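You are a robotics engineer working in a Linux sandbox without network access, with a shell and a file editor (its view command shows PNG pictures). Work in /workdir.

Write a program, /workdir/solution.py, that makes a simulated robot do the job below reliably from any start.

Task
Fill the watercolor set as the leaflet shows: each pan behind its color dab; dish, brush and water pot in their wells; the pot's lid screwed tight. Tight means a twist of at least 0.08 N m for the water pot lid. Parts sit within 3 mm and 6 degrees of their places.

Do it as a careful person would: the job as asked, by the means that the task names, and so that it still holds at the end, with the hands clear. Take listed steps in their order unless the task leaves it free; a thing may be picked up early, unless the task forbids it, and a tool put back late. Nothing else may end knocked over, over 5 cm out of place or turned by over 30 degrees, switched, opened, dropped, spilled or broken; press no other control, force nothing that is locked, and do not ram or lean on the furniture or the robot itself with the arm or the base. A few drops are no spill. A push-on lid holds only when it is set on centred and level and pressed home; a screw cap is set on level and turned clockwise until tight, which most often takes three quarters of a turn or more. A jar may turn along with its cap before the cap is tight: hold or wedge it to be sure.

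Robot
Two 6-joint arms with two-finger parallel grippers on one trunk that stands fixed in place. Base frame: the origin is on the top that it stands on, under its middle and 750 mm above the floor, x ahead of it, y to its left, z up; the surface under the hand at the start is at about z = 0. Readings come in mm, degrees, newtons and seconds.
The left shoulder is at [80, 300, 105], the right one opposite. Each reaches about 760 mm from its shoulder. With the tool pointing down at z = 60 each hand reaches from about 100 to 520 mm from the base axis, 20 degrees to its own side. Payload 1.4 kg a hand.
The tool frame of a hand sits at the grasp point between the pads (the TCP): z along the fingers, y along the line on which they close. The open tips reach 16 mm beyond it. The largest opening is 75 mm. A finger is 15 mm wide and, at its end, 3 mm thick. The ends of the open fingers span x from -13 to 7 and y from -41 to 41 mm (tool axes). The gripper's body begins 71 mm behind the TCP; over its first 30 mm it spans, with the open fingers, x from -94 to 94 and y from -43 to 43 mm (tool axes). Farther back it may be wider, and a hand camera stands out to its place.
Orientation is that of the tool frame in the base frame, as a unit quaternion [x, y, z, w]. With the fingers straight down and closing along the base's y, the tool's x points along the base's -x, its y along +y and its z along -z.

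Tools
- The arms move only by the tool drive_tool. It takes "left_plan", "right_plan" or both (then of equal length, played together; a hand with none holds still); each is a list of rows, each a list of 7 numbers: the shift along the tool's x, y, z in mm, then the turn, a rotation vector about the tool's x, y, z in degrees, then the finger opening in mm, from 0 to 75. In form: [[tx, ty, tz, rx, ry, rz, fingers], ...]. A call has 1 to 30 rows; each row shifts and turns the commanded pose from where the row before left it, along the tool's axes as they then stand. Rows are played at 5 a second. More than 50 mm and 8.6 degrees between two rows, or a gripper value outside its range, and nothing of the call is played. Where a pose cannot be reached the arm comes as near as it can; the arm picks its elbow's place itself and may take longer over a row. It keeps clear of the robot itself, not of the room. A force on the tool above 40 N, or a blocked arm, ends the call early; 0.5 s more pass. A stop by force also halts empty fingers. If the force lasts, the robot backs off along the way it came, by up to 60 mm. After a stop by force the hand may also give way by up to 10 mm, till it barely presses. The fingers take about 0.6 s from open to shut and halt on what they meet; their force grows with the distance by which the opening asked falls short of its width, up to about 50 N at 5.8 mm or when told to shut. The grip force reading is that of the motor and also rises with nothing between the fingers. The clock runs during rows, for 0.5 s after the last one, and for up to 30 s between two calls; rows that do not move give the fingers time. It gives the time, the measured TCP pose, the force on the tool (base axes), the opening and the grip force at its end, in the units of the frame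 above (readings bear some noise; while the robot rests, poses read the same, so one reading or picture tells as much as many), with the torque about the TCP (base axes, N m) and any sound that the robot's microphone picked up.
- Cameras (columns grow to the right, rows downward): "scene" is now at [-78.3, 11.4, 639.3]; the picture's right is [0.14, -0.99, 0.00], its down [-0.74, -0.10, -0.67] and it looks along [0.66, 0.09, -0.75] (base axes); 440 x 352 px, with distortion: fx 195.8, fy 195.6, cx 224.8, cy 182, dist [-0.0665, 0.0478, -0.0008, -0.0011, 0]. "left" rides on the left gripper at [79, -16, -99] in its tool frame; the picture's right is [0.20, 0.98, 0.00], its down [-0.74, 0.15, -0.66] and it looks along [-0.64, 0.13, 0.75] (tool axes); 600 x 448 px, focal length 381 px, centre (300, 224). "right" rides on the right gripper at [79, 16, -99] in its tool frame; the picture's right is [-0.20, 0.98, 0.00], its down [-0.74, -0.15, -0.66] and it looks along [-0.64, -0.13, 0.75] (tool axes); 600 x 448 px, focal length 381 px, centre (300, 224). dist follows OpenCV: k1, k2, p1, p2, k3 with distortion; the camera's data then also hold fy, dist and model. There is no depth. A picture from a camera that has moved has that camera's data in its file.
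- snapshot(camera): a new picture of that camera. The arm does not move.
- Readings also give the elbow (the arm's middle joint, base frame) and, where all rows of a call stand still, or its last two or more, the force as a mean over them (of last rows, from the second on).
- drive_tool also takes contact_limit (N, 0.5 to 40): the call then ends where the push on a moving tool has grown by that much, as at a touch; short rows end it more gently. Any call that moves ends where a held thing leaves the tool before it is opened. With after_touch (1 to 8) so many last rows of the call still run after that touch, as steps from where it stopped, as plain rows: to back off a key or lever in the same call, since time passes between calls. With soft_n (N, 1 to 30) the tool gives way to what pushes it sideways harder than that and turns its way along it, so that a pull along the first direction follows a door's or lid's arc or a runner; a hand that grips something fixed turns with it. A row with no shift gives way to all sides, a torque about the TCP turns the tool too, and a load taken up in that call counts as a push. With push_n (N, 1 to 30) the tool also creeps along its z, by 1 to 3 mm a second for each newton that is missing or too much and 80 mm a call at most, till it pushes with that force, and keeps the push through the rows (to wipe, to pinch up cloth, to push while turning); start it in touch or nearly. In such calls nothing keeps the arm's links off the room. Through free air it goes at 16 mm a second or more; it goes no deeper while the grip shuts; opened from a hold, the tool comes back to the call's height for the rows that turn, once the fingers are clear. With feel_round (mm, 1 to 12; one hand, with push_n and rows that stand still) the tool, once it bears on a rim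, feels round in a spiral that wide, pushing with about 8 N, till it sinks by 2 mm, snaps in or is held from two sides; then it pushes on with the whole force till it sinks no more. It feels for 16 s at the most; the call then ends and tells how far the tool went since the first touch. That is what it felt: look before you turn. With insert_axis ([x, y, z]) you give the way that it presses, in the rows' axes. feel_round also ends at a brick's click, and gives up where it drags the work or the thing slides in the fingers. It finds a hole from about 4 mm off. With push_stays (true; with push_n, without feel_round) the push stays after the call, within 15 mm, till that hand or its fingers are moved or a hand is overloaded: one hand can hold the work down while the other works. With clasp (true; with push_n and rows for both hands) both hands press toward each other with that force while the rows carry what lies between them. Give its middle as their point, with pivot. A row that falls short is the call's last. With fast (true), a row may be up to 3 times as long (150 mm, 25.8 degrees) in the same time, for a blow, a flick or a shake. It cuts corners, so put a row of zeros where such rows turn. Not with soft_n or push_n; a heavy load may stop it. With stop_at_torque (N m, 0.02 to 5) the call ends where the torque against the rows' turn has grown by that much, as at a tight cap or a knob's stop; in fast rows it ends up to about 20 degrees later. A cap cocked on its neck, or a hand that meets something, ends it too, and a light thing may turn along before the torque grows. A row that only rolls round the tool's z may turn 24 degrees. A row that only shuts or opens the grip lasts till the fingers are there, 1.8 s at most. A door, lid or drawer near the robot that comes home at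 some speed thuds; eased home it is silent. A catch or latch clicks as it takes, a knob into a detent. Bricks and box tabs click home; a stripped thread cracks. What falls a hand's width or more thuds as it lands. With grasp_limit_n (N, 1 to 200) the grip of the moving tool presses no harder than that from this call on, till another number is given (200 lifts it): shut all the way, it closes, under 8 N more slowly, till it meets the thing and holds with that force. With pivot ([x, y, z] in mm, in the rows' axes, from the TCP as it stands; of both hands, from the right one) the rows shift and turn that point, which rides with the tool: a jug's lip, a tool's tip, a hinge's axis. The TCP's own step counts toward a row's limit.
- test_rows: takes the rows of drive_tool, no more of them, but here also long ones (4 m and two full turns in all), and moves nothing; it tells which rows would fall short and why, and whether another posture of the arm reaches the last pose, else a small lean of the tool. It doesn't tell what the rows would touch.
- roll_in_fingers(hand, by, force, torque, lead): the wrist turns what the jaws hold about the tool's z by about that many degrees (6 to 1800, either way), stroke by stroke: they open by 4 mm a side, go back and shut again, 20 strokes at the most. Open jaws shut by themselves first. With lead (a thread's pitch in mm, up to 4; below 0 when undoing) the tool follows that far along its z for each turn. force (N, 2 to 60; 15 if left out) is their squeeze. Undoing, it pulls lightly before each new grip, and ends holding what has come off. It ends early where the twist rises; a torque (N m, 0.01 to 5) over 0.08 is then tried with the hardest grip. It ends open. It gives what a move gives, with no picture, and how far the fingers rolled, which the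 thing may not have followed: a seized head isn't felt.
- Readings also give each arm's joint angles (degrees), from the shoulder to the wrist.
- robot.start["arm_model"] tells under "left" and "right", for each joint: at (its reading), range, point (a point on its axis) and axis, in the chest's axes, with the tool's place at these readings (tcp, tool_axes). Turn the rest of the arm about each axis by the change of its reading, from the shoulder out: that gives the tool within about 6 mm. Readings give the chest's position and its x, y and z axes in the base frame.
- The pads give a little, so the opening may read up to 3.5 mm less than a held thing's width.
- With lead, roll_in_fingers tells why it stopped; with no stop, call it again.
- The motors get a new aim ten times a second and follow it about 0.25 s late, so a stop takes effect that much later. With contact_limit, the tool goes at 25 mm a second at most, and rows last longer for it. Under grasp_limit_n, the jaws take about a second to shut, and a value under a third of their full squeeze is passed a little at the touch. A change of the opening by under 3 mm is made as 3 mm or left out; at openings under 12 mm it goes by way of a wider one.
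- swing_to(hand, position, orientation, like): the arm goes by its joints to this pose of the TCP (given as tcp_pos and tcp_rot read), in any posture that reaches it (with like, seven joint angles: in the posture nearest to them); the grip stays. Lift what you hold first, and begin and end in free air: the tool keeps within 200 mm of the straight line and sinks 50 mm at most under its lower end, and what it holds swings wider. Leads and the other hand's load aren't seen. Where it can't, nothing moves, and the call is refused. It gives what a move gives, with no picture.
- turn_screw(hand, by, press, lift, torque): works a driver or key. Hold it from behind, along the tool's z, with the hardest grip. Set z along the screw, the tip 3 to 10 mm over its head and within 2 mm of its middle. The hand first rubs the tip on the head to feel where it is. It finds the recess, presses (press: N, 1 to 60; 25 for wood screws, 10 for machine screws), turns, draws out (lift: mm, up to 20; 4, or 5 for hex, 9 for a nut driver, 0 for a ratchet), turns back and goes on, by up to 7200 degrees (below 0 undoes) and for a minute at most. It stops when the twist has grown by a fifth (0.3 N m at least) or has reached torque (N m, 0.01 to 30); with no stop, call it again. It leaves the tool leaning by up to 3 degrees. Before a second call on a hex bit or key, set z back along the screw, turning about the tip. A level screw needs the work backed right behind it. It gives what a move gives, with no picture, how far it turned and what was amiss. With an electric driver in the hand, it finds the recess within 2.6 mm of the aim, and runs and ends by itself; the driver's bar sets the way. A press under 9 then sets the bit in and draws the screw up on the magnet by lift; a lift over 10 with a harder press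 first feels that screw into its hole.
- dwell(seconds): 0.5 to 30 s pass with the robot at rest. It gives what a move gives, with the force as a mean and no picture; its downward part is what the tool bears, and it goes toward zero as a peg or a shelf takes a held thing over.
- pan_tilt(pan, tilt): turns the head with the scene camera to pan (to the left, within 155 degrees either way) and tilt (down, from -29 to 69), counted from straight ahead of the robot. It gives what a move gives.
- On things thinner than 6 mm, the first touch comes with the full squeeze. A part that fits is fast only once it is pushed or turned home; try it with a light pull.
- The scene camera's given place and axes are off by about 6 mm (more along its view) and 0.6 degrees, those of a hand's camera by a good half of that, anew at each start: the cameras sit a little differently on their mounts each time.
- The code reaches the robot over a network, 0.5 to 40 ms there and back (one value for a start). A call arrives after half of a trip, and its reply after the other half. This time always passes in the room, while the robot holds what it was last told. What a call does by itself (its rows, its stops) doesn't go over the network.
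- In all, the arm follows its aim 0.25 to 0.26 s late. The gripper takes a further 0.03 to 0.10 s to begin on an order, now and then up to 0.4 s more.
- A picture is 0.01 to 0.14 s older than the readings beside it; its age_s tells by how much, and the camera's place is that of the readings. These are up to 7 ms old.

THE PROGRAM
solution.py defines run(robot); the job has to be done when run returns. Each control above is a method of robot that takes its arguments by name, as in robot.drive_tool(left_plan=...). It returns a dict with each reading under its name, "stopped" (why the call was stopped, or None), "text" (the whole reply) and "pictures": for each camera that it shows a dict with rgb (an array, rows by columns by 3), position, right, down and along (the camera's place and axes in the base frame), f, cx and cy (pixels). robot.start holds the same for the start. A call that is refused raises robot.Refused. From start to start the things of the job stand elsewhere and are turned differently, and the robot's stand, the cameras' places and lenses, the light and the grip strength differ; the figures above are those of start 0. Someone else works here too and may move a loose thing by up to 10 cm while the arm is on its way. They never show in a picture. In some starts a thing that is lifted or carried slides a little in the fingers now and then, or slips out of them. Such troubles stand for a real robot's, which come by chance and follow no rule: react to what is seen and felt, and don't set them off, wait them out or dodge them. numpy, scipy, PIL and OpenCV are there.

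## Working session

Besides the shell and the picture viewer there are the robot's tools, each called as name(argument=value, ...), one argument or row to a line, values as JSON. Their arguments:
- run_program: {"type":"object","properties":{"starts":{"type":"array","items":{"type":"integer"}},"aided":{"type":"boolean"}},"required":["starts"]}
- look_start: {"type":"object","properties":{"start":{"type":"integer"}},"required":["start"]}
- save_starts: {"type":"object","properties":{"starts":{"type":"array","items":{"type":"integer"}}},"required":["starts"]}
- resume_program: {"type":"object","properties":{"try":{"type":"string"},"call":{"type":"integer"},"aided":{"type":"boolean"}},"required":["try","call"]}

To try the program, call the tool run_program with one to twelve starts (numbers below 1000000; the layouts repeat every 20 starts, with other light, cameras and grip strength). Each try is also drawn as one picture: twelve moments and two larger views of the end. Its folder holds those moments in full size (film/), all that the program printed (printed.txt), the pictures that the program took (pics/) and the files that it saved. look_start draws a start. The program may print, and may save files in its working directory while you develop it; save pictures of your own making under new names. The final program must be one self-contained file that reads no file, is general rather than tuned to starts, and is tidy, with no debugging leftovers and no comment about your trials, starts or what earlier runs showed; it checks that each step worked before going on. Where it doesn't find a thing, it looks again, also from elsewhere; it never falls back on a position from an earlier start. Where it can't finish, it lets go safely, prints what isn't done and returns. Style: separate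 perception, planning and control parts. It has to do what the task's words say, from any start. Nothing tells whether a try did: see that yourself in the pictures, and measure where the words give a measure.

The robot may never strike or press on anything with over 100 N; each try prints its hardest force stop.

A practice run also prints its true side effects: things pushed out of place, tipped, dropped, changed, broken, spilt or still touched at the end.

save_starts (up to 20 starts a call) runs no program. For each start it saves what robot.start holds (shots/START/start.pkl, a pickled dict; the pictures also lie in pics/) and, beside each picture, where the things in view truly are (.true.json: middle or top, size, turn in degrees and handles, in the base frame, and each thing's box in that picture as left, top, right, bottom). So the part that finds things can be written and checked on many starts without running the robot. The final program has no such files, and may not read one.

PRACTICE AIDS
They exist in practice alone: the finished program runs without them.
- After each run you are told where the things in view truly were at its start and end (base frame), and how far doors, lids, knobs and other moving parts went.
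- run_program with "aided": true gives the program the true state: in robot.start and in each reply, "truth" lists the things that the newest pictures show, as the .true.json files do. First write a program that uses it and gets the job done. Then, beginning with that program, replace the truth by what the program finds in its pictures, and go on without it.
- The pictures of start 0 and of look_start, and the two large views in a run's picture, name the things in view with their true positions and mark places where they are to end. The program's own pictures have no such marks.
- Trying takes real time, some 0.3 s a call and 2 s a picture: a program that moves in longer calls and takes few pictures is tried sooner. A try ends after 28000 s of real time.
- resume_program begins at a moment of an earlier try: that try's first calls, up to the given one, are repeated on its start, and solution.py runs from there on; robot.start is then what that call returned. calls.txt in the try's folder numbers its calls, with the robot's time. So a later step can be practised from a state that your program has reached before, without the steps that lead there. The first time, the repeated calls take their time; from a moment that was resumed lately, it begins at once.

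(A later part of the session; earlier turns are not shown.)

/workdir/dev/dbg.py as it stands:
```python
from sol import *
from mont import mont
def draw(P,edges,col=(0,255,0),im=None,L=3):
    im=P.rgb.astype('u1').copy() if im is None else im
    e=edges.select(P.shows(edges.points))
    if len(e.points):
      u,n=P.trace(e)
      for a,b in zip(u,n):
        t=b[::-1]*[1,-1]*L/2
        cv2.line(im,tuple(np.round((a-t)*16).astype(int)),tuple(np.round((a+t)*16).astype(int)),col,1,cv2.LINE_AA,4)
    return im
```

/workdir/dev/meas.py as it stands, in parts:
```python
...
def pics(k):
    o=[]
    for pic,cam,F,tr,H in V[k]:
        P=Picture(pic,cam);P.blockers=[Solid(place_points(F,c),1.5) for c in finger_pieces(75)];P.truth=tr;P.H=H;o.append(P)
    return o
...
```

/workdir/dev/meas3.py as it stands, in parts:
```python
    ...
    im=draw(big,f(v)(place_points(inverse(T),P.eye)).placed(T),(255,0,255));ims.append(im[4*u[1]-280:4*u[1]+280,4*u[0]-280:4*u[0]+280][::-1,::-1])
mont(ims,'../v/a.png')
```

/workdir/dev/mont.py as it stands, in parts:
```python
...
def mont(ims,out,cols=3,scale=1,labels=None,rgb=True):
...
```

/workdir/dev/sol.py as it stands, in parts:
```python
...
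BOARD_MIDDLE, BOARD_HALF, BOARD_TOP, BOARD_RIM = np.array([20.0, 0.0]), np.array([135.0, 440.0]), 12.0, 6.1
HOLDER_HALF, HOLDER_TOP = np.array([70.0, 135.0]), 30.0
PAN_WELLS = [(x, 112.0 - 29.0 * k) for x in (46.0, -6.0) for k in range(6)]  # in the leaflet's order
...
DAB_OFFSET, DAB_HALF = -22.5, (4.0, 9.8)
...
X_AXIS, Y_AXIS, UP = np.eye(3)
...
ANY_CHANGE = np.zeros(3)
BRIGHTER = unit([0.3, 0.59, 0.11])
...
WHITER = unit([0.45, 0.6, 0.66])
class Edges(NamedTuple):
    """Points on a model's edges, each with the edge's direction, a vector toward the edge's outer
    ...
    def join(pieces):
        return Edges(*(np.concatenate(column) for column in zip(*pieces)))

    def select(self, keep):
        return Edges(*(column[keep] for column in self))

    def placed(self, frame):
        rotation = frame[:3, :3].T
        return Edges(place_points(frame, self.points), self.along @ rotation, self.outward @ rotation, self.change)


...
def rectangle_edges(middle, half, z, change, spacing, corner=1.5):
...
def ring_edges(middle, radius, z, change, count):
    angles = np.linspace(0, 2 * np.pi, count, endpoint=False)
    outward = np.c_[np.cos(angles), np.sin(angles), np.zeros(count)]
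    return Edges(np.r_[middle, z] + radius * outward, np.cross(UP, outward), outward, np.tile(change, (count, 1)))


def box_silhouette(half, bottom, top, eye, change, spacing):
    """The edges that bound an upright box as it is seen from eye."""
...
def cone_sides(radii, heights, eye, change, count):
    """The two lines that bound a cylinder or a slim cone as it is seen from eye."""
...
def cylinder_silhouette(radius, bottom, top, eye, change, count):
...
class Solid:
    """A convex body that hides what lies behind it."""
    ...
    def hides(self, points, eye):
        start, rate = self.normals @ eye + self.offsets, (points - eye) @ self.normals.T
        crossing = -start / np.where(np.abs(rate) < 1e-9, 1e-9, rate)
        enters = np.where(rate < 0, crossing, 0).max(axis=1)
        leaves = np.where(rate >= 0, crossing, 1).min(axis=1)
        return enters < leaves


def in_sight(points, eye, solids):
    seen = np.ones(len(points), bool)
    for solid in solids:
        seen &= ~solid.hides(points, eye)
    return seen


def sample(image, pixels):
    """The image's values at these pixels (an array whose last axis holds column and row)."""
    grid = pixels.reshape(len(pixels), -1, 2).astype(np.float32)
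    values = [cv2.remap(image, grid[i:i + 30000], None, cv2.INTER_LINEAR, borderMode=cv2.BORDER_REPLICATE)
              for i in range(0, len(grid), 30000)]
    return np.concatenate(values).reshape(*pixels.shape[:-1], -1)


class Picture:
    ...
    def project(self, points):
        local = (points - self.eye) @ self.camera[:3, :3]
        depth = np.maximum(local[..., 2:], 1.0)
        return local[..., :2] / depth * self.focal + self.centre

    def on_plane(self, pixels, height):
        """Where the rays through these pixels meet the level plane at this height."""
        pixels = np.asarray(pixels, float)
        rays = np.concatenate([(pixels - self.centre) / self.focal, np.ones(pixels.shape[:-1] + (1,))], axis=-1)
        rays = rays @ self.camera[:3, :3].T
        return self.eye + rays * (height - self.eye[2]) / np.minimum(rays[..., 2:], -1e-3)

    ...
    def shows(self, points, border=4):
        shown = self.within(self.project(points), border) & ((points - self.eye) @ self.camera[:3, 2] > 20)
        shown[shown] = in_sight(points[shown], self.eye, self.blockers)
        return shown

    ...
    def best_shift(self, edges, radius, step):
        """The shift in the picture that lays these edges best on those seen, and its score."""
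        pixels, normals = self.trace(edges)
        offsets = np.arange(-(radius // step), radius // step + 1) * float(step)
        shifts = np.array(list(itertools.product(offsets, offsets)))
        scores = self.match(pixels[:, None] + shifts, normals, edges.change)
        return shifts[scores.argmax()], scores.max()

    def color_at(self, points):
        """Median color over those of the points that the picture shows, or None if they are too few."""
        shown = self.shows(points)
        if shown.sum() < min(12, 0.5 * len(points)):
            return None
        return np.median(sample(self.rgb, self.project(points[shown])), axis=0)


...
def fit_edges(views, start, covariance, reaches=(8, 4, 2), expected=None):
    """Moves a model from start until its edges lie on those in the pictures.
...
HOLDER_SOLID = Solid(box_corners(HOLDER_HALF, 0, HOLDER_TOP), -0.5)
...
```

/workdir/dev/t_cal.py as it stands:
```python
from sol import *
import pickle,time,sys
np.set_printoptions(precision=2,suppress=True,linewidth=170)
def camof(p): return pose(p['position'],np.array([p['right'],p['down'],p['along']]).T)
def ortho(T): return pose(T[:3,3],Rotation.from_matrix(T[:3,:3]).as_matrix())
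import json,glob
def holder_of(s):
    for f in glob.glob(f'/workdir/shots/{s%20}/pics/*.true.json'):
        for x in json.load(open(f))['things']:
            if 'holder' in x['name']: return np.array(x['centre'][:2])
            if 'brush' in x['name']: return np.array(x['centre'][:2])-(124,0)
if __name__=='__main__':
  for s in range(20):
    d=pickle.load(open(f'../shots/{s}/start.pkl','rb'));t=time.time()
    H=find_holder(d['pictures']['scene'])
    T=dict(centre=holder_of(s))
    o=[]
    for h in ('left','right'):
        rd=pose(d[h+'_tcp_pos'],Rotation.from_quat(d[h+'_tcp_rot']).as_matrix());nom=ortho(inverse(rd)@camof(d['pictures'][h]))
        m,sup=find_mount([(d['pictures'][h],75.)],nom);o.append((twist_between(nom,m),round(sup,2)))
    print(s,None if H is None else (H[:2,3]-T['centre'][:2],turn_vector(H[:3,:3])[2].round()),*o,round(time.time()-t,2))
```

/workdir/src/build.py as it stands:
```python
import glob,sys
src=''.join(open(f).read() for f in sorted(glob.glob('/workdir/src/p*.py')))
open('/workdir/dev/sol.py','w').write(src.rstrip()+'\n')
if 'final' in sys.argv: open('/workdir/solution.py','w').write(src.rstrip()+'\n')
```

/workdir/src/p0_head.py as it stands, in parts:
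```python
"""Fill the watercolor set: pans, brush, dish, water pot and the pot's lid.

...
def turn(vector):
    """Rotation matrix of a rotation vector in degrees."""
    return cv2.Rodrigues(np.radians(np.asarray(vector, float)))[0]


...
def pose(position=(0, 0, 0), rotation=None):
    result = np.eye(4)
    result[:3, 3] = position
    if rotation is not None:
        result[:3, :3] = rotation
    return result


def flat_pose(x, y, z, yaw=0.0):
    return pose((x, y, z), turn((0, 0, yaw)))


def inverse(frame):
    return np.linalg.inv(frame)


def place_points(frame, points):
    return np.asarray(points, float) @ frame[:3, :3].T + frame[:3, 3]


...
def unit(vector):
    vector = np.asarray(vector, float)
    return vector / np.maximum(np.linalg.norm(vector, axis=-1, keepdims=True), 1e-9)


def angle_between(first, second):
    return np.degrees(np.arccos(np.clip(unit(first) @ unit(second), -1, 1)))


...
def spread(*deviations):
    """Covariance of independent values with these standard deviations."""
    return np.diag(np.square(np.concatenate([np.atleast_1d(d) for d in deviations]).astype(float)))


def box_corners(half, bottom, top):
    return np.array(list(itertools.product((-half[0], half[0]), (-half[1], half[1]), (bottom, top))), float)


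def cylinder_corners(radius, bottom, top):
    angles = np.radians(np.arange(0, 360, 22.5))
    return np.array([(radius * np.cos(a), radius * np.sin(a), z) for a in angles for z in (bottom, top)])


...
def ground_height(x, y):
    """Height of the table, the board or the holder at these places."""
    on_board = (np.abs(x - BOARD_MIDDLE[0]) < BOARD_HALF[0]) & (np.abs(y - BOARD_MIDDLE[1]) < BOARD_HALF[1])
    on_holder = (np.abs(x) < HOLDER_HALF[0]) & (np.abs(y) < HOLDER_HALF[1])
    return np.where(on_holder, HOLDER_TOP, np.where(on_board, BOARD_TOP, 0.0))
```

View /workdir/v/a.png

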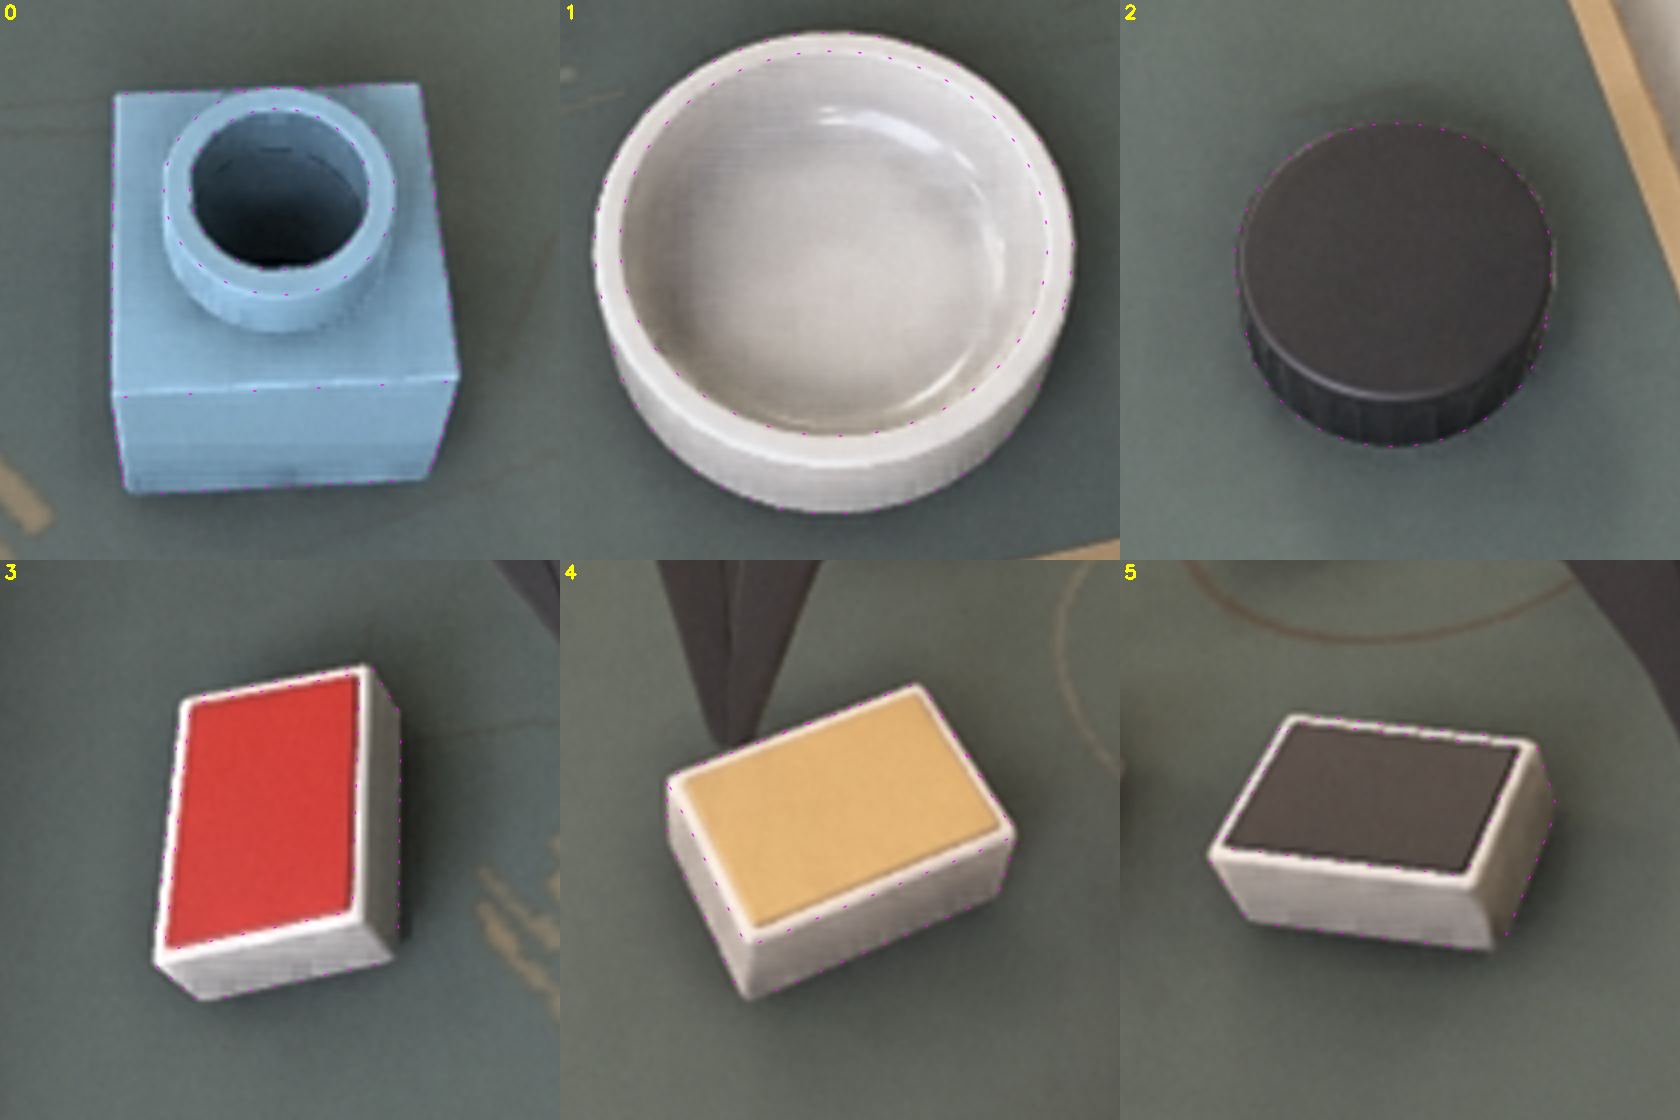

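```bash
cd /workdir; cat > src/p4_shapes.py <<'E'

# ======================================================================================
# Perception: the parts
# ======================================================================================

def turned_around(rotations, step, span=360):
    """Each of these rotations, followed by turns about the vertical."""
    return [turn((0, 0, yaw)) @ rotation for rotation in rotations for yaw in range(0, span, step)]


class Shape:
    """A part's form in its own frame, whose origin is the middle of its underside."""
    name = ""
    half, height, rounding = (0.0, 0.0), 0.0, 0.0  # an upright box whose upright edges are rounded
    symmetry = 1                                   # how many turns about z leave the part as it is
    grip_height, grip_force = 0.0, 20.0            # where and how hard the fingertips take it
    patch, patch_share = 30, 0.3                   # a square this wide shows at least this share of its tint

    def __init__(self):
        self.round = self.rounding > 0
        self.corners = (cylinder_corners(self.rounding, 0, self.height) if self.round
                        else box_corners(self.half, 0, self.height))
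        self.middle = UP * self.height / 2
        self.turns = [flat_pose(0, 0, 0, 360 * k / self.symmetry) for k in range(self.symmetry)]
        self.upright = [np.eye(3)] if self.round else turned_around([np.eye(3)], 15, 360 // self.symmetry)
        self.unusual = turned_around([turn((0, tilt, 0)) for tilt in (20, 38)], 45) if self.round else []

    def edges(self, eye):
        raise NotImplementedError

    def tinted(self, tone):
        """Which of these colors (logarithms of their ratio to the board's) the part may have."""
        raise NotImplementedError

    def resting(self, rotation, middle):
        """The pose with this rotation in which the part, its middle over this place, touches the ground."""
        points = (np.vstack([self.corners, self.middle + (self.corners - self.middle) * (0.5, 0.5, 1)])
                  - self.middle) @ rotation.T + (middle[0], middle[1], 0)
        rise = np.max(ground_height(points[:, 0], points[:, 1]) - points[:, 2])
        return pose((middle[0], middle[1], rise) - rotation @ self.middle, rotation)


def whitish(tone):
    return (tone.min(axis=-1) > 0.25) & (np.abs(tone[..., 0] - tone[..., 2] - 0.12) < 0.25)


class Pan(Shape):
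    name, half, height, symmetry, grip_height = "pan", (16.0, 11.0), 14.0, 2, 9.5
    patch, patch_share = 36, 0.1
    PAINT = rectangle_edges((0, 0), (14.85, 9.8), 14.0, WHITER, 3)

    def __init__(self):
        super().__init__()
        leaning = [turn(np.multiply(22, axis)) for axis in (X_AXIS, Y_AXIS)]
        self.unusual = turned_around(leaning + [turn((90, 0, 0)), turn((0, 90, 0)), turn((180, 0, 0))], 15)

    def edges(self, eye):
        outline = box_silhouette(self.half, 0, self.height, eye, -WHITER, 3)
        return Edges.join([outline, self.PAINT]) if unit(eye - UP * self.height)[2] > 0.2 else outline

    def tinted(self, tone):
        return whitish(tone)


class Dish(Shape):
    name, half, height, rounding, symmetry, grip_height = "dish", (26.0, 26.0), 15.0, 26.0, 24, 9.0
    patch, patch_share = 40, 0.4
    INSIDE = ring_edges((0, 0), 23.3, 15.0, BRIGHTER, 28)

    def edges(self, eye):
        return Edges.join([cylinder_silhouette(26.0, 0, self.height, eye, ANY_CHANGE, 44), self.INSIDE])

    def tinted(self, tone):
        return whitish(tone)


class Lid(Shape):
    name, half, height, rounding, symmetry, grip_height = "lid", (16.5, 16.5), 12.0, 16.5, 24, 5.0
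    patch, patch_share = 26, 0.6

    def edges(self, eye):
        return cylinder_silhouette(16.3, 0.4, 11.4, eye, BRIGHTER, 44)

    def tinted(self, tone):
        return (tone[..., 1] < -0.2) & (tone[..., 0] - tone[..., 1] > 0.05) & (np.ptp(tone, axis=-1) < 0.35)


class Pot(Shape):
    name, half, height, symmetry, grip_height = "water pot", (18.0, 18.0), 41.0, 4, 21.0
    patch, patch_share = 40, 0.4
    SHOULDER, NECK_RADIUS = 31.0, 12.4
    BODY, NECK = Solid(box_corners(half, 0, SHOULDER), -0.5), Solid(cylinder_corners(NECK_RADIUS, SHOULDER, 41), 0.5)
    MOUTH = Edges.join([ring_edges((0, 0), 9.4, 41.0, BRIGHTER, 22), ring_edges((0, 0), 12.4, 41.0, ANY_CHANGE, 16)])

    def __init__(self):
        super().__init__()
        self.unusual = turned_around([turn((0, tilt, 0)) for tilt in (25, 65, 90, 115)], 15)

    def edges(self, eye):
        body = box_silhouette(self.half, 0, self.SHOULDER, eye, ANY_CHANGE, 3)
        neck = cylinder_silhouette(self.NECK_RADIUS, self.SHOULDER, self.height, eye, ANY_CHANGE, 16)
        neck = self.MOUTH if unit(eye - UP * self.height)[2] > 0.25 else neck.select(neck.points[:, 2] > self.SHOULDER)
        return Edges.join([body.select(in_sight(body.points, eye, [self.NECK])),
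                           neck.select(in_sight(neck.points, eye, [self.BODY]))])

    def tinted(self, tone):
        return (tone[..., 2] - tone[..., 0] > 0.25) & (tone[..., 1] > 0.05) & (tone[..., 2] - tone[..., 1] > 0.08)


class Brush(Shape):
    """Lies along its x axis, with the hairs toward +x."""
    name, half, height, grip_height = "brush", (70.0, 4.0), 8.0, 3.5
    patch, patch_share = 70, 0.07
    FROM_SHAFT = pose((0, 0, 4), turn((0, 90, 0)))

    def __init__(self):
        super().__init__()
        self.upright = turned_around([np.eye(3)], 3)

    def edges(self, eye):
        eye = place_points(inverse(self.FROM_SHAFT), eye)
        pieces = [cone_sides((4.0, 4.0), (-70, 32), eye, ANY_CHANGE, 18),
                  cone_sides((4.0, 3.4), (32, 54), eye, ANY_CHANGE, 4),
                  cone_sides((3.1, 0.2), (60, 70), eye, ANY_CHANGE, 3)]
        for z, radius, change in ((-70, 4.0, ANY_CHANGE), (32, 4.0, BRIGHTER), (54, 3.4, -WHITER)):
            ring = ring_edges((0, 0), radius, z, change, 24)
            facing = ring.outward @ unit(eye * (1, 1, 0)) * (-1 if z == -70 and eye[2] < z else 1)
            pieces.append(ring._replace(outward=np.tile(UP, (24, 1))).select(facing > 0.6))
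        return Edges.join(pieces).placed(self.FROM_SHAFT)

    def tinted(self, tone):
        return (tone[..., 2] - tone[..., 0] > 0.45) & (tone[..., 1] < 0.05) & (tone[..., 2] - tone[..., 1] > 0.3)


PAN, DISH, BRUSH, POT, LID = Pan(), Dish(), Brush(), Pot(), Lid()


class Ground:
    """A picture laid onto the work area, cell by cell, with its colors measured against the board's."""
    CELL, LEVEL = 2.0, 20.0
    POINTS = np.stack(np.meshgrid(np.arange(-220, 165, CELL), np.arange(-560, 560, CELL), [LEVEL], indexing="ij"),
                      axis=-1)[:, :, 0]

    def __init__(self, picture, board_color, farthest=380):
        self.picture = picture
        points = self.POINTS.reshape(-1, 3)
        shown = np.linalg.norm(points - picture.eye, axis=1) < farthest
        shown[shown] = picture.shows(points[shown])
        self.shown = shown.reshape(self.POINTS.shape[:2])
        self.pixels = picture.project(self.POINTS)
        colors = sample(picture.rgb, self.pixels)
        beyond = (np.abs(picture.on_plane(self.pixels, BOARD_TOP)[..., :2] - BOARD_MIDDLE) - BOARD_HALF).max(axis=-1)
        on_mat = self.shown & (beyond < -10) & ((np.abs(self.POINTS[..., :2]) - HOLDER_HALF).max(axis=-1) > 25)
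        self.board_color = np.median(colors[on_mat], axis=0) if on_mat.sum() > 500 else board_color
        self.tones = self.tone(colors)
        brightness = cv2.GaussianBlur(self.tones.mean(axis=-1), (0, 0), 0.8)
        rough = cv2.morphologyEx(brightness, cv2.MORPH_GRADIENT, np.ones((3, 3))) > 0.1
        rough &= (beyond > 16) & (cv2.erode(self.shown.astype(np.uint8), np.ones((7, 7))) > 0)
        self.notable = (beyond < -3) | (cv2.dilate(rough.astype(np.uint8), np.ones((7, 7))) > 0)

    def tone(self, colors):
        return np.log((colors + 10) / (self.board_color + 10)).astype(np.float32)

    def covered_by(self, corners, margin):
        """The cells that a convex body hides."""
        feet = (self.picture.on_plane(self.picture.project(corners), self.LEVEL) - self.POINTS[0, 0]) / self.CELL
        hull = cv2.convexHull(feet[:, 1::-1].round().clip(-2000, 2000).astype(np.int32))
        mask = cv2.fillConvexPoly(np.zeros(self.shown.shape, np.uint8), hull, 1)
        return cv2.polylines(mask, [hull], True, 1, int(2 * margin / self.CELL) + 1) > 0

    def search(self, shape, most):
        """Yields the poses of up to so many parts of this shape that the picture shows."""
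        tinted = shape.tinted(self.tones) & self.shown
        if shape in (PAN, DISH):
            tinted &= self.notable
        for _ in range(2 * most + 6):
            share = cv2.blur(tinted.astype(np.float32), (int(shape.patch / self.CELL),) * 2)
            if most == 0 or share.max() < shape.patch_share:
                return
            peak = self.POINTS[np.unravel_index(share.argmax(), share.shape)]
            near = np.linalg.norm(self.POINTS - peak, axis=-1) < shape.patch * (1.5 if shape is BRUSH else 0.7)
            found = self._identify(shape, self.POINTS[near & tinted].mean(axis=0))
            if found is None:
                tinted &= ~near
                continue
            corners = place_points(found, shape.corners)
            covered = self.covered_by(corners, 3)
            tinted &= ~covered
            self.shown &= ~covered
            self.picture.blockers.append(Solid(corners, 0.5))
            most -= 1
            yield found

    def _identify(self, shape, seed):
        picture, pixel = self.picture, self.picture.project(seed)
        radius = (26 if shape is BRUSH else 0.4 * shape.patch) * picture.focal / np.linalg.norm(seed - picture.eye)
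        for rotations in (shape.upright, shape.unusual):
            guesses = []
            for rotation in rotations:
                height = place_points(shape.resting(rotation, seed), shape.middle)[2]
                guess = shape.resting(rotation, picture.on_plane(pixel, height))
                edges = shape.edges(place_points(inverse(guess), picture.eye)).placed(guess)
                shift, score = picture.best_shift(edges, radius, 2.5)
                middle = picture.on_plane(pixel + shift, height)
                guesses.append((score / np.sqrt(len(edges.points)), pose(middle - rotation @ shape.middle, rotation)))
            guesses.sort(key=lambda guess: -guess[0])
            fits = [fit_resting(picture, shape, guess) for _, guess in guesses[:4]]
            fits = [fit for fit in fits if self.bears_out(shape, fit)]
            if fits:
                return max(fits, key=lambda fit: (fit.support - 0.5) * fit.count).pose
        return None

    def bears_out(self, shape, fit, least_share=0.7):
        """Whether a fit is well supported, shows enough of the part and has the part's tint."""
        edges = shape.edges(place_points(inverse(fit.pose), self.picture.eye))
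        if fit.support < 0.7 or fit.count < least_share * len(edges.points):
            return False
        inside = place_points(fit.pose, shape.middle + 0.75 * (edges.points - shape.middle))
        inside = inside[self.picture.shows(inside)]
        tinted = shape.tinted(self.tone(sample(self.picture.rgb, self.picture.project(inside)))) if len(inside) else 0
        return np.mean(tinted) > (0.05 if shape is PAN else 0.5)

    def paint(self, frame, half):
        """The tone of a flat patch that lies in this frame's xy plane, or None if it is hidden."""
        grid = np.array(list(itertools.product(*[np.linspace(-h, h, 6) for h in half], [0.0])))
        facing = unit(self.picture.eye - frame[:3, 3]) @ frame[:3, 2] > 0.3
        color = self.picture.color_at(place_points(frame, grid)) if facing else None
        return None if color is None else self.tone(color)


def fit_part(picture, shape, guess, deviations, reaches=(8, 4, 2)):
    """Fits a shape whose middle may be shifted and turned by so much from where the guess has it."""
    def model(eye):
        edges = shape.edges(eye + shape.middle)
        return edges._replace(points=edges.points - shape.middle)

    fit = fit_edges([(picture, model)], guess @ pose(shape.middle), deviations, reaches)
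    return fit._replace(pose=fit.pose @ pose(-shape.middle))


def fit_resting(picture, shape, guess):
    """Fits a shape freely, then prefers the pose that lies flat on the ground if it fits as well."""
    free = fit_part(picture, shape, guess, spread([6, 6, 4], [0.5 if shape is BRUSH else 7] * 2, 10), (10, 8, 4, 2))
    lowest = np.abs(free.pose[2, :3]).argmax()
    lean = np.cross(free.pose[:3, lowest] * np.sign(free.pose[2, lowest]), UP)
    if np.linalg.norm(lean) > 0.2 or shape is BRUSH:
        return free
    level = turn(unit(lean) * np.degrees(np.arcsin(np.linalg.norm(lean)))) @ free.pose[:3, :3]
    middle = place_points(free.pose, shape.middle)
    height = place_points(shape.resting(level, middle), shape.middle)[2]
    if abs(height - middle[2]) > 9:
        return free
    start = pose(picture.on_plane(picture.project(middle), height) - level @ shape.middle, level)
    flat = fit_part(picture, shape, start, spread([4, 4, 0.3], [0.2, 0.2, 6]), (4, 2))
    return flat if flat.support > free.support - 0.08 else free

E
python3 src/build.py; cd dev; cat > t_det.py <<'E'
from meas import *
def tpose(t,P):
    c=np.array(t['centre'],float);c[:2]-=P.H[:2];return c
KEY={'pan':PAN,'dish':DISH,'brush':BRUSH,'square':POT,'lid':LID}
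ims=[];T0=time.time();E={};cols=[];dabs=[]
for k in V:
  for i,P in enumerate(pics(k)):
    if i%2: continue
    P.blockers.append(HOLDER_SOLID);fb=list(P.blockers)
    t=time.time();G=Ground(P,np.array([90,100,95.]));im=P.rgb.astype('u1');found=[]
    dabs.append([G.paint(flat_pose(x+DAB_OFFSET,y,30),(2.5,7)) for x,y in PAN_WELLS])
    for S,n in ((POT,1),(DISH,1),(LID,1),(BRUSH,1),(PAN,12)):
        for T in G.search(S,n): found.append((S,T))
    P.blockers=fb
    tr=[(S,tpose(t_,P)) for t_ in P.truth for n,S in KEY.items() if n in t_['name'] and 'holder' not in t_['name']]
    bad=False
    for S,T in found:
        c=place_points(T,S.middle);cand=[c-p for s,p in tr if s is S];e=min(cand,key=np.linalg.norm) if cand else np.full(3,99)
        tilt=angle_between(T[:3,2],UP);E.setdefault(S.name,[]).append(np.r_[e,tilt]);draw(P,S.edges(place_points(inverse(T),P.eye)).placed(T),im=im)
        if np.linalg.norm(e)>3 or tilt>2: print(k,i,S.name,'off',e,round(tilt),'d',round(np.linalg.norm(c-P.eye)));bad=True
        if S is PAN: cols.append((k,i,c,G.paint(T@pose((0,0,14)),(11,6.5))))
    for S,p in tr:
        if np.linalg.norm(p-P.eye)<330 and P.shows(p+S.corners-S.middle).all() and not any(s is S and np.linalg.norm(place_points(T,S.middle)-p)<8 for s,T in found): print(k,i,'missed',S.name,p,round(np.linalg.norm(p-P.eye)));bad=True
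    if bad: ims.append(im[::-1,::-1])
print(time.time()-T0)
for n,e in E.items(): print(n,len(e),np.median(e,0),np.std(e,0))
pickle.dump((cols,dabs),open('cols.pkl','wb'))
if ims: mont(ims[:9],'../v/a.png')
E
python3 t_det.py
```

```text
('004_start0', 'left') 0 pan off [81.3  32.44 -2.52] 22 d 324
('004_start0', 'left') 0 pan off [ 49.1  168.91   7.07] 29 d 262
('004_start0', 'left') 0 pan off [  63.84 -163.39   -1.48] 23 d 301
('004_start0', 'left') 0 pan off [  67.91 -191.95   -3.97] 20 d 301
('004_start0', 'left') 0 pan off [ 54.85 -85.32   2.92] 27 d 319
('004_start0', 'left') 4 pan off [  47.85 -184.95    0.25] 28 d 355
('004_start0', 'left') 4 pan off [ 53.88 170.58   7.54] 32 d 329
('004_start0', 'left') 4 pan off [ 86.82 129.79  -5.3 ] 23 d 356
('004_start0', 'left') 6 pan off [121.39 180.8   -3.29] 25 d 396
('004_start0', 'left') 6 pan off [  49.21 -156.46   -1.12] 26 d 338
('004_start0', 'left') 12 pan off [-0.23 -0.97  1.25] 174 d 292
('004_start0', 'left') 18 pan off [ 4.23 -5.58  5.78] 24 d 335
('004_start0', 'left') 20 dish off [224.53 192.84   0.5 ] 27 d 359
('004_start0', 'left') 20 pan off [ 81.32 122.26  -3.38] 23 d 344
('004_start0', 'left') 20 pan off [ 67.63 176.17  -5.79] 27 d 319
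('004_start0', 'left') 20 pan off [ 59.99 -77.22  -1.01] 22 d 332
('004_start0', 'left') 20 pan off [  64.99 -124.51   -3.28] 23 d 328
('004_start0', 'left') 20 pan off [  70.91 -196.8    -5.53] 25 d 334
('004_start0', 'left') 22 pan off [0.69 0.72 0.  ] 180 d 382
('004_start0', 'left') 22 missed pan [ 22. 182.  19.] 309
('004_start0', 'left') 24 pan off [ 67.61 165.3   -4.22] 27 d 279
('004_start0', 'left') 24 pan off [  64.44 -131.66   -1.44] 26 d 293
('004_start0', 'left') 24 pan off [  63.02 -177.35   -0.85] 25 d 285
('004_start0', 'left') 24 pan off [ 4.96  5.08 -3.01] 0 d 309
('004_start0', 'left') 24 pan off [85.71 87.74 -5.25] 26 d 316
('004_start0', 'left') 28 pan off [ 83.69 165.67  -2.26] 28 d 332
('004_start0', 'left') 28 pan off [  55.06 -148.65   -5.03] 31 d 283
('004_start0', 'left') 28 pan off [  67.57 -175.1    -2.59] 26 d 302
('004_start0', 'left') 30 pan off [ 85.31 -19.24  -3.9 ] 21 d 297
('004_start0', 'left') 34 dish off [233.18 248.33  -3.05] 26 d 345
('004_start0', 'left') 34 pan off [  73.   -171.82   -6.5 ] 26 d 332
('004_start0', 'left') 34 pan off [  80.12 -128.21   -9.53] 26 d 341
('004_start0', 'left') 34 pan off [ 64.51 -95.98  -2.88] 23 d 329
('004_start0', 'left') 34 pan off [ 2.35  2.26 -0.56] 176 d 350
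('004_start0', 'left') 34 pan off [ 1.01  0.73 -0.34] 177 d 257
('004_start0', 'left') 34 pan off [ 45.23 -73.85   6.75] 25 d 313
('004_start0', 'right') 4 dish off [229.97 436.75   0.65] 39 d 309
('004_start0', 'right') 4 pan off [-3.26 -7.82  7.53] 23 d 350
('004_start0', 'right') 6 dish off [232.09 230.07  -3.13] 26 d 290
('004_start0', 'right') 6 pan off [ 82.52 136.48  -3.88] 24 d 293
('004_start0', 'right') 6 pan off [  63.43 -106.81   -2.97] 22 d 336
('004_start0', 'right') 8 pan off [ 64.52 173.25   0.35] 30 d 316
('004_start0', 'right') 10 pan off [ 74.01 111.88   1.69] 39 d 285
('004_start0', 'right') 10 pan off [ 67.19 174.81  -1.34] 170 d 300
('004_start0', 'right') 18 pan off [  63.7  -192.01   -0.01] 26 d 338
('004_start0', 'right') 18 pan off [  51.64 -156.82   -2.21] 31 d 332
('004_start0', 'right') 18 pan off [ 60.75 173.02   2.37] 32 d 322
('004_start0', 'right') 18 pan off [ 1.91  2.62 -1.93] 177 d 303
('004_start0', 'right') 20 pan off [ 65.65 170.9   -2.88] 27 d 344
('004_start0', 'right') 20 pan off [ 1.67 -2.49 -2.87] 0 d 237
('004_start0', 'right') 20 pan off [ 79.67 141.39  -1.72] 21 d 355
('004_start0', 'right') 20 pan off [ 81.23 195.41  -2.22] 25 d 360
('004_start0', 'right') 20 pan off [84.71 44.29 -4.61] 21 d 376
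('004_start0', 'right') 20 pan off [ 72.22 181.43  -5.84] 31 d 352
('004_start0', 'right') 20 pan off [ 83.18 110.23  -3.73] 24 d 361
('004_start0', 'right') 22 pan off [ 77.29 165.56   3.55] 72 d 297
('004_start0', 'right') 22 pan off [79.06 99.58 -2.53] 38 d 267
('004_start0', 'right') 22 pan off [75.34 53.69  0.85] 39 d 246
('004_start0', 'right') 24 pan off [81.94  3.31 -2.4 ] 20 d 363
('004_start0', 'right') 24 pan off [ 3.82  4.09 -2.89] 180 d 333
('004_start0', 'right') 28 pan off [ 81.15 120.86  -3.3 ] 24 d 309
('004_start0', 'right') 28 pan off [  66.4  -158.13   -2.43] 28 d 299
('004_start0', 'right') 28 pan off [  77.06 -199.17   -7.96] 26 d 310
('004_start0', 'right') 28 pan off [ 59.02 -81.31  -0.7 ] 23 d 309
('004_start0', 'right') 32 pan off [ 73.36 162.67  -6.05] 29 d 337
('004_start0', 'right') 34 dish off [230.63 448.29  -3.  ] 40 d 346
('004_start13', 'left') 0 dish off [213.73 186.98   1.  ] 27 d 324
('004_start13', 'left') 0 pan off [  58.95 -164.15   -3.32] 24 d 292
('004_start13', 'left') 0 pan off [ 50.01 148.17   0.41] 27 d 274
('004_start13', 'left') 0 pan off [68.27 93.85 -1.91] 22 d 296
('004_start13', 'left') 0 pan off [60.6  34.86 -0.37] 22 d 305
('004_start13', 'left') 0 pan off [ 71.54 134.21  -2.98] 23 d 295
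('004_start13', 'left') 2 pan off [ 64.25 -15.32  -2.75] 24 d 351
('004_start13', 'left') 6 pan off [ 65.6  -95.14  -4.62] 25 d 331
('004_start13', 'left') 6 pan off [ 68.41 161.96  -1.71] 22 d 316
('004_start13', 'left') 6 pan off [  58.44 -123.55   -2.39] 25 d 316
('004_start13', 'left') 6 pan off [ 70.77 137.52  -3.73] 20 d 321
('004_start13', 'left') 6 pan off [ -7.3  -10.18   5.61] 22 d 366
('004_start13', 'left') 8 dish off [217.8  472.07   0.79] 25 d 315
('004_start13', 'left') 8 pan off [  53.42 -174.27   -0.77] 26 d 299
('004_start13', 'left') 8 pan off [-8.81 -5.39  3.16] 17 d 322
('004_start13', 'left') 8 pan off [63.39 48.51 -1.94] 23 d 324
('004_start13', 'left') 8 pan off [ -3.46 -12.68   7.34] 23 d 369
('004_start13', 'left') 10 dish off [224.84 497.83  -3.44] 23 d 330
('004_start13', 'left') 10 pan off [68.14 16.   -5.02] 23 d 379
('004_start13', 'left') 10 pan off [64.11 58.55 -2.84] 21 d 355
('004_start13', 'left') 10 pan off [ 68.88 180.82  -2.19] 20 d 326
('004_start13', 'left') 10 pan off [ 67.47 105.05  -3.62] 17 d 341
('004_start13', 'left') 10 pan off [ 69.61 152.42  -2.39] 21 d 330
('004_start13', 'left') 12 dish off [227.23 242.19  -3.96] 24 d 325
('004_start13', 'left') 12 pan off [  49.9  -167.71    1.38] 26 d 271
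('004_start13', 'left') 12 pan off [  64.4  -114.28   -2.46] 23 d 296
('004_start13', 'left') 12 pan off [ 53.59 176.85  -1.4 ] 27 d 274
('004_start13', 'left') 12 pan off [ 64.73 142.67  -8.26] 27 d 290
('004_start13', 'left') 14 pan off [ 4.27 -7.87 -2.63] 1 d 401
('004_start13', 'left') 16 pan off [ 4.49 -7.01 -3.47] 1 d 349
('004_start13', 'left') 16 pan off [  59.38 -186.75    0.16] 30 d 273
('004_start13', 'left') 18 pan off [ 55.13 145.62  -3.8 ] 26 d 300
('004_start13', 'left') 18 pan off [  63.34 -113.77   -2.31] 22 d 315
('004_start13', 'left') 18 pan off [ 4.55 11.44 -4.32] 0 d 388
('004_start13', 'left') 18 pan off [ 57.8  176.81  -4.22] 28 d 300
('004_start13', 'left') 20 pan off [  59.19 -114.49   -1.04] 27 d 264
('004_start13', 'left') 20 pan off [ 50.76 185.08   0.15] 26 d 256
('004_start13', 'left') 20 missed pan [ 15. 190.  19.] 217
('004_start13', 'left') 22 dish off [235.07 245.88  -8.25] 22 d 356
('004_start13', 'left') 22 pan off [ 63.24 -95.81  -2.52] 24 d 344
('004_start13', 'left') 22 pan off [  60.28 -123.69   -4.09] 26 d 333
('004_start13', 'left') 22 pan off [  55.54 -176.11   -1.71] 26 d 317
('004_start13', 'left') 22 pan off [ 58.86 156.11   0.03] 171 d 316
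('004_start13', 'left') 26 pan off [ 64.6  108.49  -5.24] 34 d 330
('004_start13', 'left') 28 pan off [ 3.5  -7.76 -3.47] 0 d 336
('004_start13', 'left') 28 missed pan [  95. -190.   19.] 326
('004_start13', 'left') 32 pan off [  60.86 -147.5    -3.12] 19 d 300
('004_start13', 'left') 32 pan off [64.13 22.71 -2.69] 22 d 378
('004_start13', 'left') 32 pan off [64.75 65.06 -2.12] 22 d 354
('004_start13', 'left') 32 pan off [ 65.49 125.85  -1.11] 22 d 327
('004_start13', 'left') 32 pan off [  55.62 -109.7     0.67] 28 d 294
('004_start13', 'left') 32 pan off [72.24 90.28 -4.46] 24 d 349
('004_start13', 'left') 34 brush off [10.95 -5.84 -5.8 ] 0 d 298
('004_start13', 'left') 34 pan off [ 65.07 -75.17  -3.79] 24 d 288
('004_start13', 'left') 34 pan off [69.2  75.87 -3.3 ] 24 d 381
('004_start13', 'left') 34 pan off [ 52.7  -49.33   3.1 ] 25 d 274
('004_start13', 'right') 0 pan off [56.76 60.85  4.47] 20 d 322
('004_start13', 'right') 2 dish off [222.26 289.33  -2.36] 24 d 351
('004_start13', 'right') 2 pan off [ 71.94 -93.08  -7.24] 25 d 361
('004_start13', 'right') 2 pan off [  57.46 -137.2     4.63] 20 d 333
('004_start13', 'right') 2 pan off [ 70.65 144.22  -3.38] 21 d 346
('004_start13', 'right') 2 pan off [-4.45 -5.82  4.59] 19 d 279
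('004_start13', 'right') 6 dish off [208.35 342.5    6.01] 36 d 330
('004_start13', 'right') 6 pan off [ 3.27 -2.87 -3.66] 1 d 278
('004_start13', 'right') 8 pan off [-0.96  3.43 -2.65] 1 d 280
('004_start13', 'right') 8 pan off [ 2.17  7.36 -3.12] 179 d 349
('004_start13', 'right') 8 pan off [ 2.41  5.42 -3.25] 1 d 287
('004_start13', 'right') 10 pan off [ 1.81  5.62 -2.24] 178 d 366
('004_start13', 'right') 10 pan off [ 0.14 -8.18  7.15] 23 d 336
('004_start13', 'right') 14 pan off [ 48.55 146.91   0.61] 28 d 257
('004_start13', 'right') 14 pan off [  54.17 -189.29   -2.26] 22 d 265
('004_start13', 'right') 16 brush off [11.88 -2.71 -7.08] 0 d 297
('004_start13', 'right') 18 pan off [  55.12 -163.09   -1.46] 19 d 273
('004_start13', 'right') 18 pan off [ 66.49 -12.36  -4.48] 25 d 364
('004_start13', 'right') 18 pan off [ 51.67 140.73  -1.11] 27 d 280
('004_start13', 'right') 18 pan off [67.97 35.85 -4.18] 23 d 337
('004_start13', 'right') 18 pan off [65.37 80.48 -0.76] 25 d 312
('004_start13', 'right') 22 pan off [ 5.4   5.61 -4.26] 0 d 337
('004_start13', 'right') 28 dish off [230.69 311.78  -4.86] 21 d 313
('004_start13', 'right') 28 pan off [  70.8  -162.97   -1.73] 18 d 302
('004_start13', 'right') 28 pan off [ 66.85 173.57  -0.71] 21 d 297
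('004_start13', 'right') 32 missed pan [ 15. 190.  19.] 309
('004_start13', 'right') 34 dish off [209.78 389.57  -0.75] 22 d 306
('004_start13', 'right') 34 pan off [ 71.85 109.45  -4.49] 24 d 322
('004_start13', 'right') 34 pan off [63.88 65.73 -2.57] 21 d 318
('004_start13', 'right') 34 pan off [ 3.67 -2.99 -2.73] 1 d 230
('004_start13', 'right') 34 pan off [ 72.09 146.69  -3.81] 21 d 323
('004_start15', 'left') 0 pan off [ 50.77 145.68   0.58] 26 d 272
('004_start15', 'left') 0 pan off [ 54.59 163.76  -1.63] 21 d 277
('004_start15', 'left') 2 pan off [ 0.74 -1.91  0.1 ] 180 d 309
('004_start15', 'left') 4 dish off [225.99 333.91  -0.35] 34 d 337
('004_start15', 'left') 4 pan off [ 0.84  0.87 -0.14] 180 d 383
('004_start15', 'left') 6 pan off [60.87 93.66 -3.35] 30 d 312
('004_start15', 'left') 6 pan off [ 0.94 -0.72  0.1 ] 180 d 299
('004_start15', 'left') 10 pan off [ 0.62  0.65 -0.16] 180 d 308
('004_start15', 'left') 14 pan off [-0.56 13.33  2.13] 25 d 351
('004_start15', 'left') 16 pan off [ 0.74  0.74 -0.11] 180 d 349
('004_start15', 'left') 18 dish off [228.05 239.18  -0.49] 22 d 333
('004_start15', 'left') 18 pan off [  53.34 -165.53   -0.45] 24 d 316
('004_start15', 'left') 18 pan off [ 59.39 163.62  -4.72] 26 d 316
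('004_start15', 'left') 18 pan off [ 1.01  1.1  -0.32] 180 d 311
('004_start15', 'left') 20 pan off [ 57.85 159.99  -0.97] 26 d 284
('004_start15', 'left') 24 pan off [ 0.84  0.83 -0.25] 180 d 335
('004_start15', 'left') 24 pan off [ 38.61 149.62   9.04] 22 d 312
('004_start15', 'left') 24 pan off [65.81 56.44 -2.13] 162 d 351
('004_start15', 'left') 24 pan off [66.48 -7.6  -3.77] 21 d 373
('004_start15', 'left') 28 pan off [-0.2  -1.65  1.53] 176 d 331
('004_start15', 'left') 28 pan off [ 0.49  0.55 -0.11] 180 d 269
('004_start15', 'left') 32 brush off [ 4.36 -3.21 -4.29] 1 d 238
('004_start15', 'left') 32 pan off [-0.06  5.79  3.74] 178 d 355
('004_start15', 'left') 34 pan off [ 1.37  2.68 -0.2 ] 178 d 343
('004_start15', 'left') 34 pan off [ 2.22  3.6  -0.61] 176 d 304
('004_start15', 'left') 34 pan off [ 0.81  1.15 -0.51] 180 d 219
('004_start15', 'left') 34 pan off [4.67 6.23 2.72] 25 d 288
('004_start15', 'right') 2 pan off [-6.41 -9.1   7.81] 25 d 344
('004_start15', 'right') 4 dish off [228.24 280.94  -0.08] 22 d 353
('004_start15', 'right') 4 pan off [  57.9  -187.08   -3.05] 25 d 315
('004_start15', 'right') 4 pan off [ 57.44 163.42  -3.61] 28 d 321
('004_start15', 'right') 4 pan off [ 68.51 126.11  -2.34] 19 d 341
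('004_start15', 'right') 4 pan off [ 66.59 -87.55  -2.38] 25 d 322
('004_start15', 'right') 6 water pot off [ 2.07 -2.21 -0.93] 0 d 302
('004_start15', 'right') 6 dish off [214.64 320.81   7.27] 22 d 278
('004_start15', 'right') 6 pan off [61.11 56.88 -0.91] 20 d 301
('004_start15', 'right') 6 pan off [  66.96 -136.72   -4.1 ] 26 d 329
('004_start15', 'right') 6 pan off [ 50.51 -89.53   3.05] 26 d 334
('004_start15', 'right') 14 missed pan [ 34. 183.  19.] 314
('004_start15', 'right') 18 pan off [ 62.23 124.45  -2.93] 31 d 282
('004_start15', 'right') 24 pan off [  56.   -177.3    -2.17] 24 d 308
('004_start15', 'right') 24 pan off [  62.35 -106.75   -2.28] 25 d 303
('004_start15', 'right') 28 dish off [237.42 287.79  -5.44] 19 d 373
('004_start15', 'right') 28 pan off [ 77.49 -94.15  -9.27] 22 d 372
('004_start15', 'right') 28 pan off [ 63.59 -53.76  -2.66] 22 d 368
('004_start15', 'right') 28 pan off [  71.21 -136.98   -0.95] 19 d 356
('004_start15', 'right') 28 pan off [ 70.64 146.01  -2.8 ] 23 d 358
('004_start15', 'right') 30 pan off [ 55.53 181.63   1.06] 28 d 340
('004_start15', 'right') 30 pan off [ 2.58  2.47 -2.17] 179 d 307
('004_start15', 'right') 32 pan off [ 64.21 122.06  -4.35] 32 d 352
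('004_start15', 'right') 34 dish off [207.54 369.49   7.89] 32 d 334
('004_start15', 'right') 34 pan off [ 4.07 -3.34 -3.53] 1 d 289
('004_start15', 'right') 34 pan off [ 51.67 131.62  -0.6 ] 25 d 349
186.31065702438354
pan 265 [38.61 -0.66 -0.59 21.74] [33.01 95.25  2.7  49.09]
water pot 8 [ 1.   -1.75 -0.94  0.14] [0.73 0.59 0.28 0.08]
dish 20 [226.61 300.56  -0.62  24.16] [ 8.88 89.86  4.03  6.07]
brush 3 [10.95 -3.21 -5.8   0.4 ] [3.34 1.38 1.14 0.22]
lid 4 [0.05 0.39 0.37 0.23] [0.06 0.16 0.04 0.03]
```

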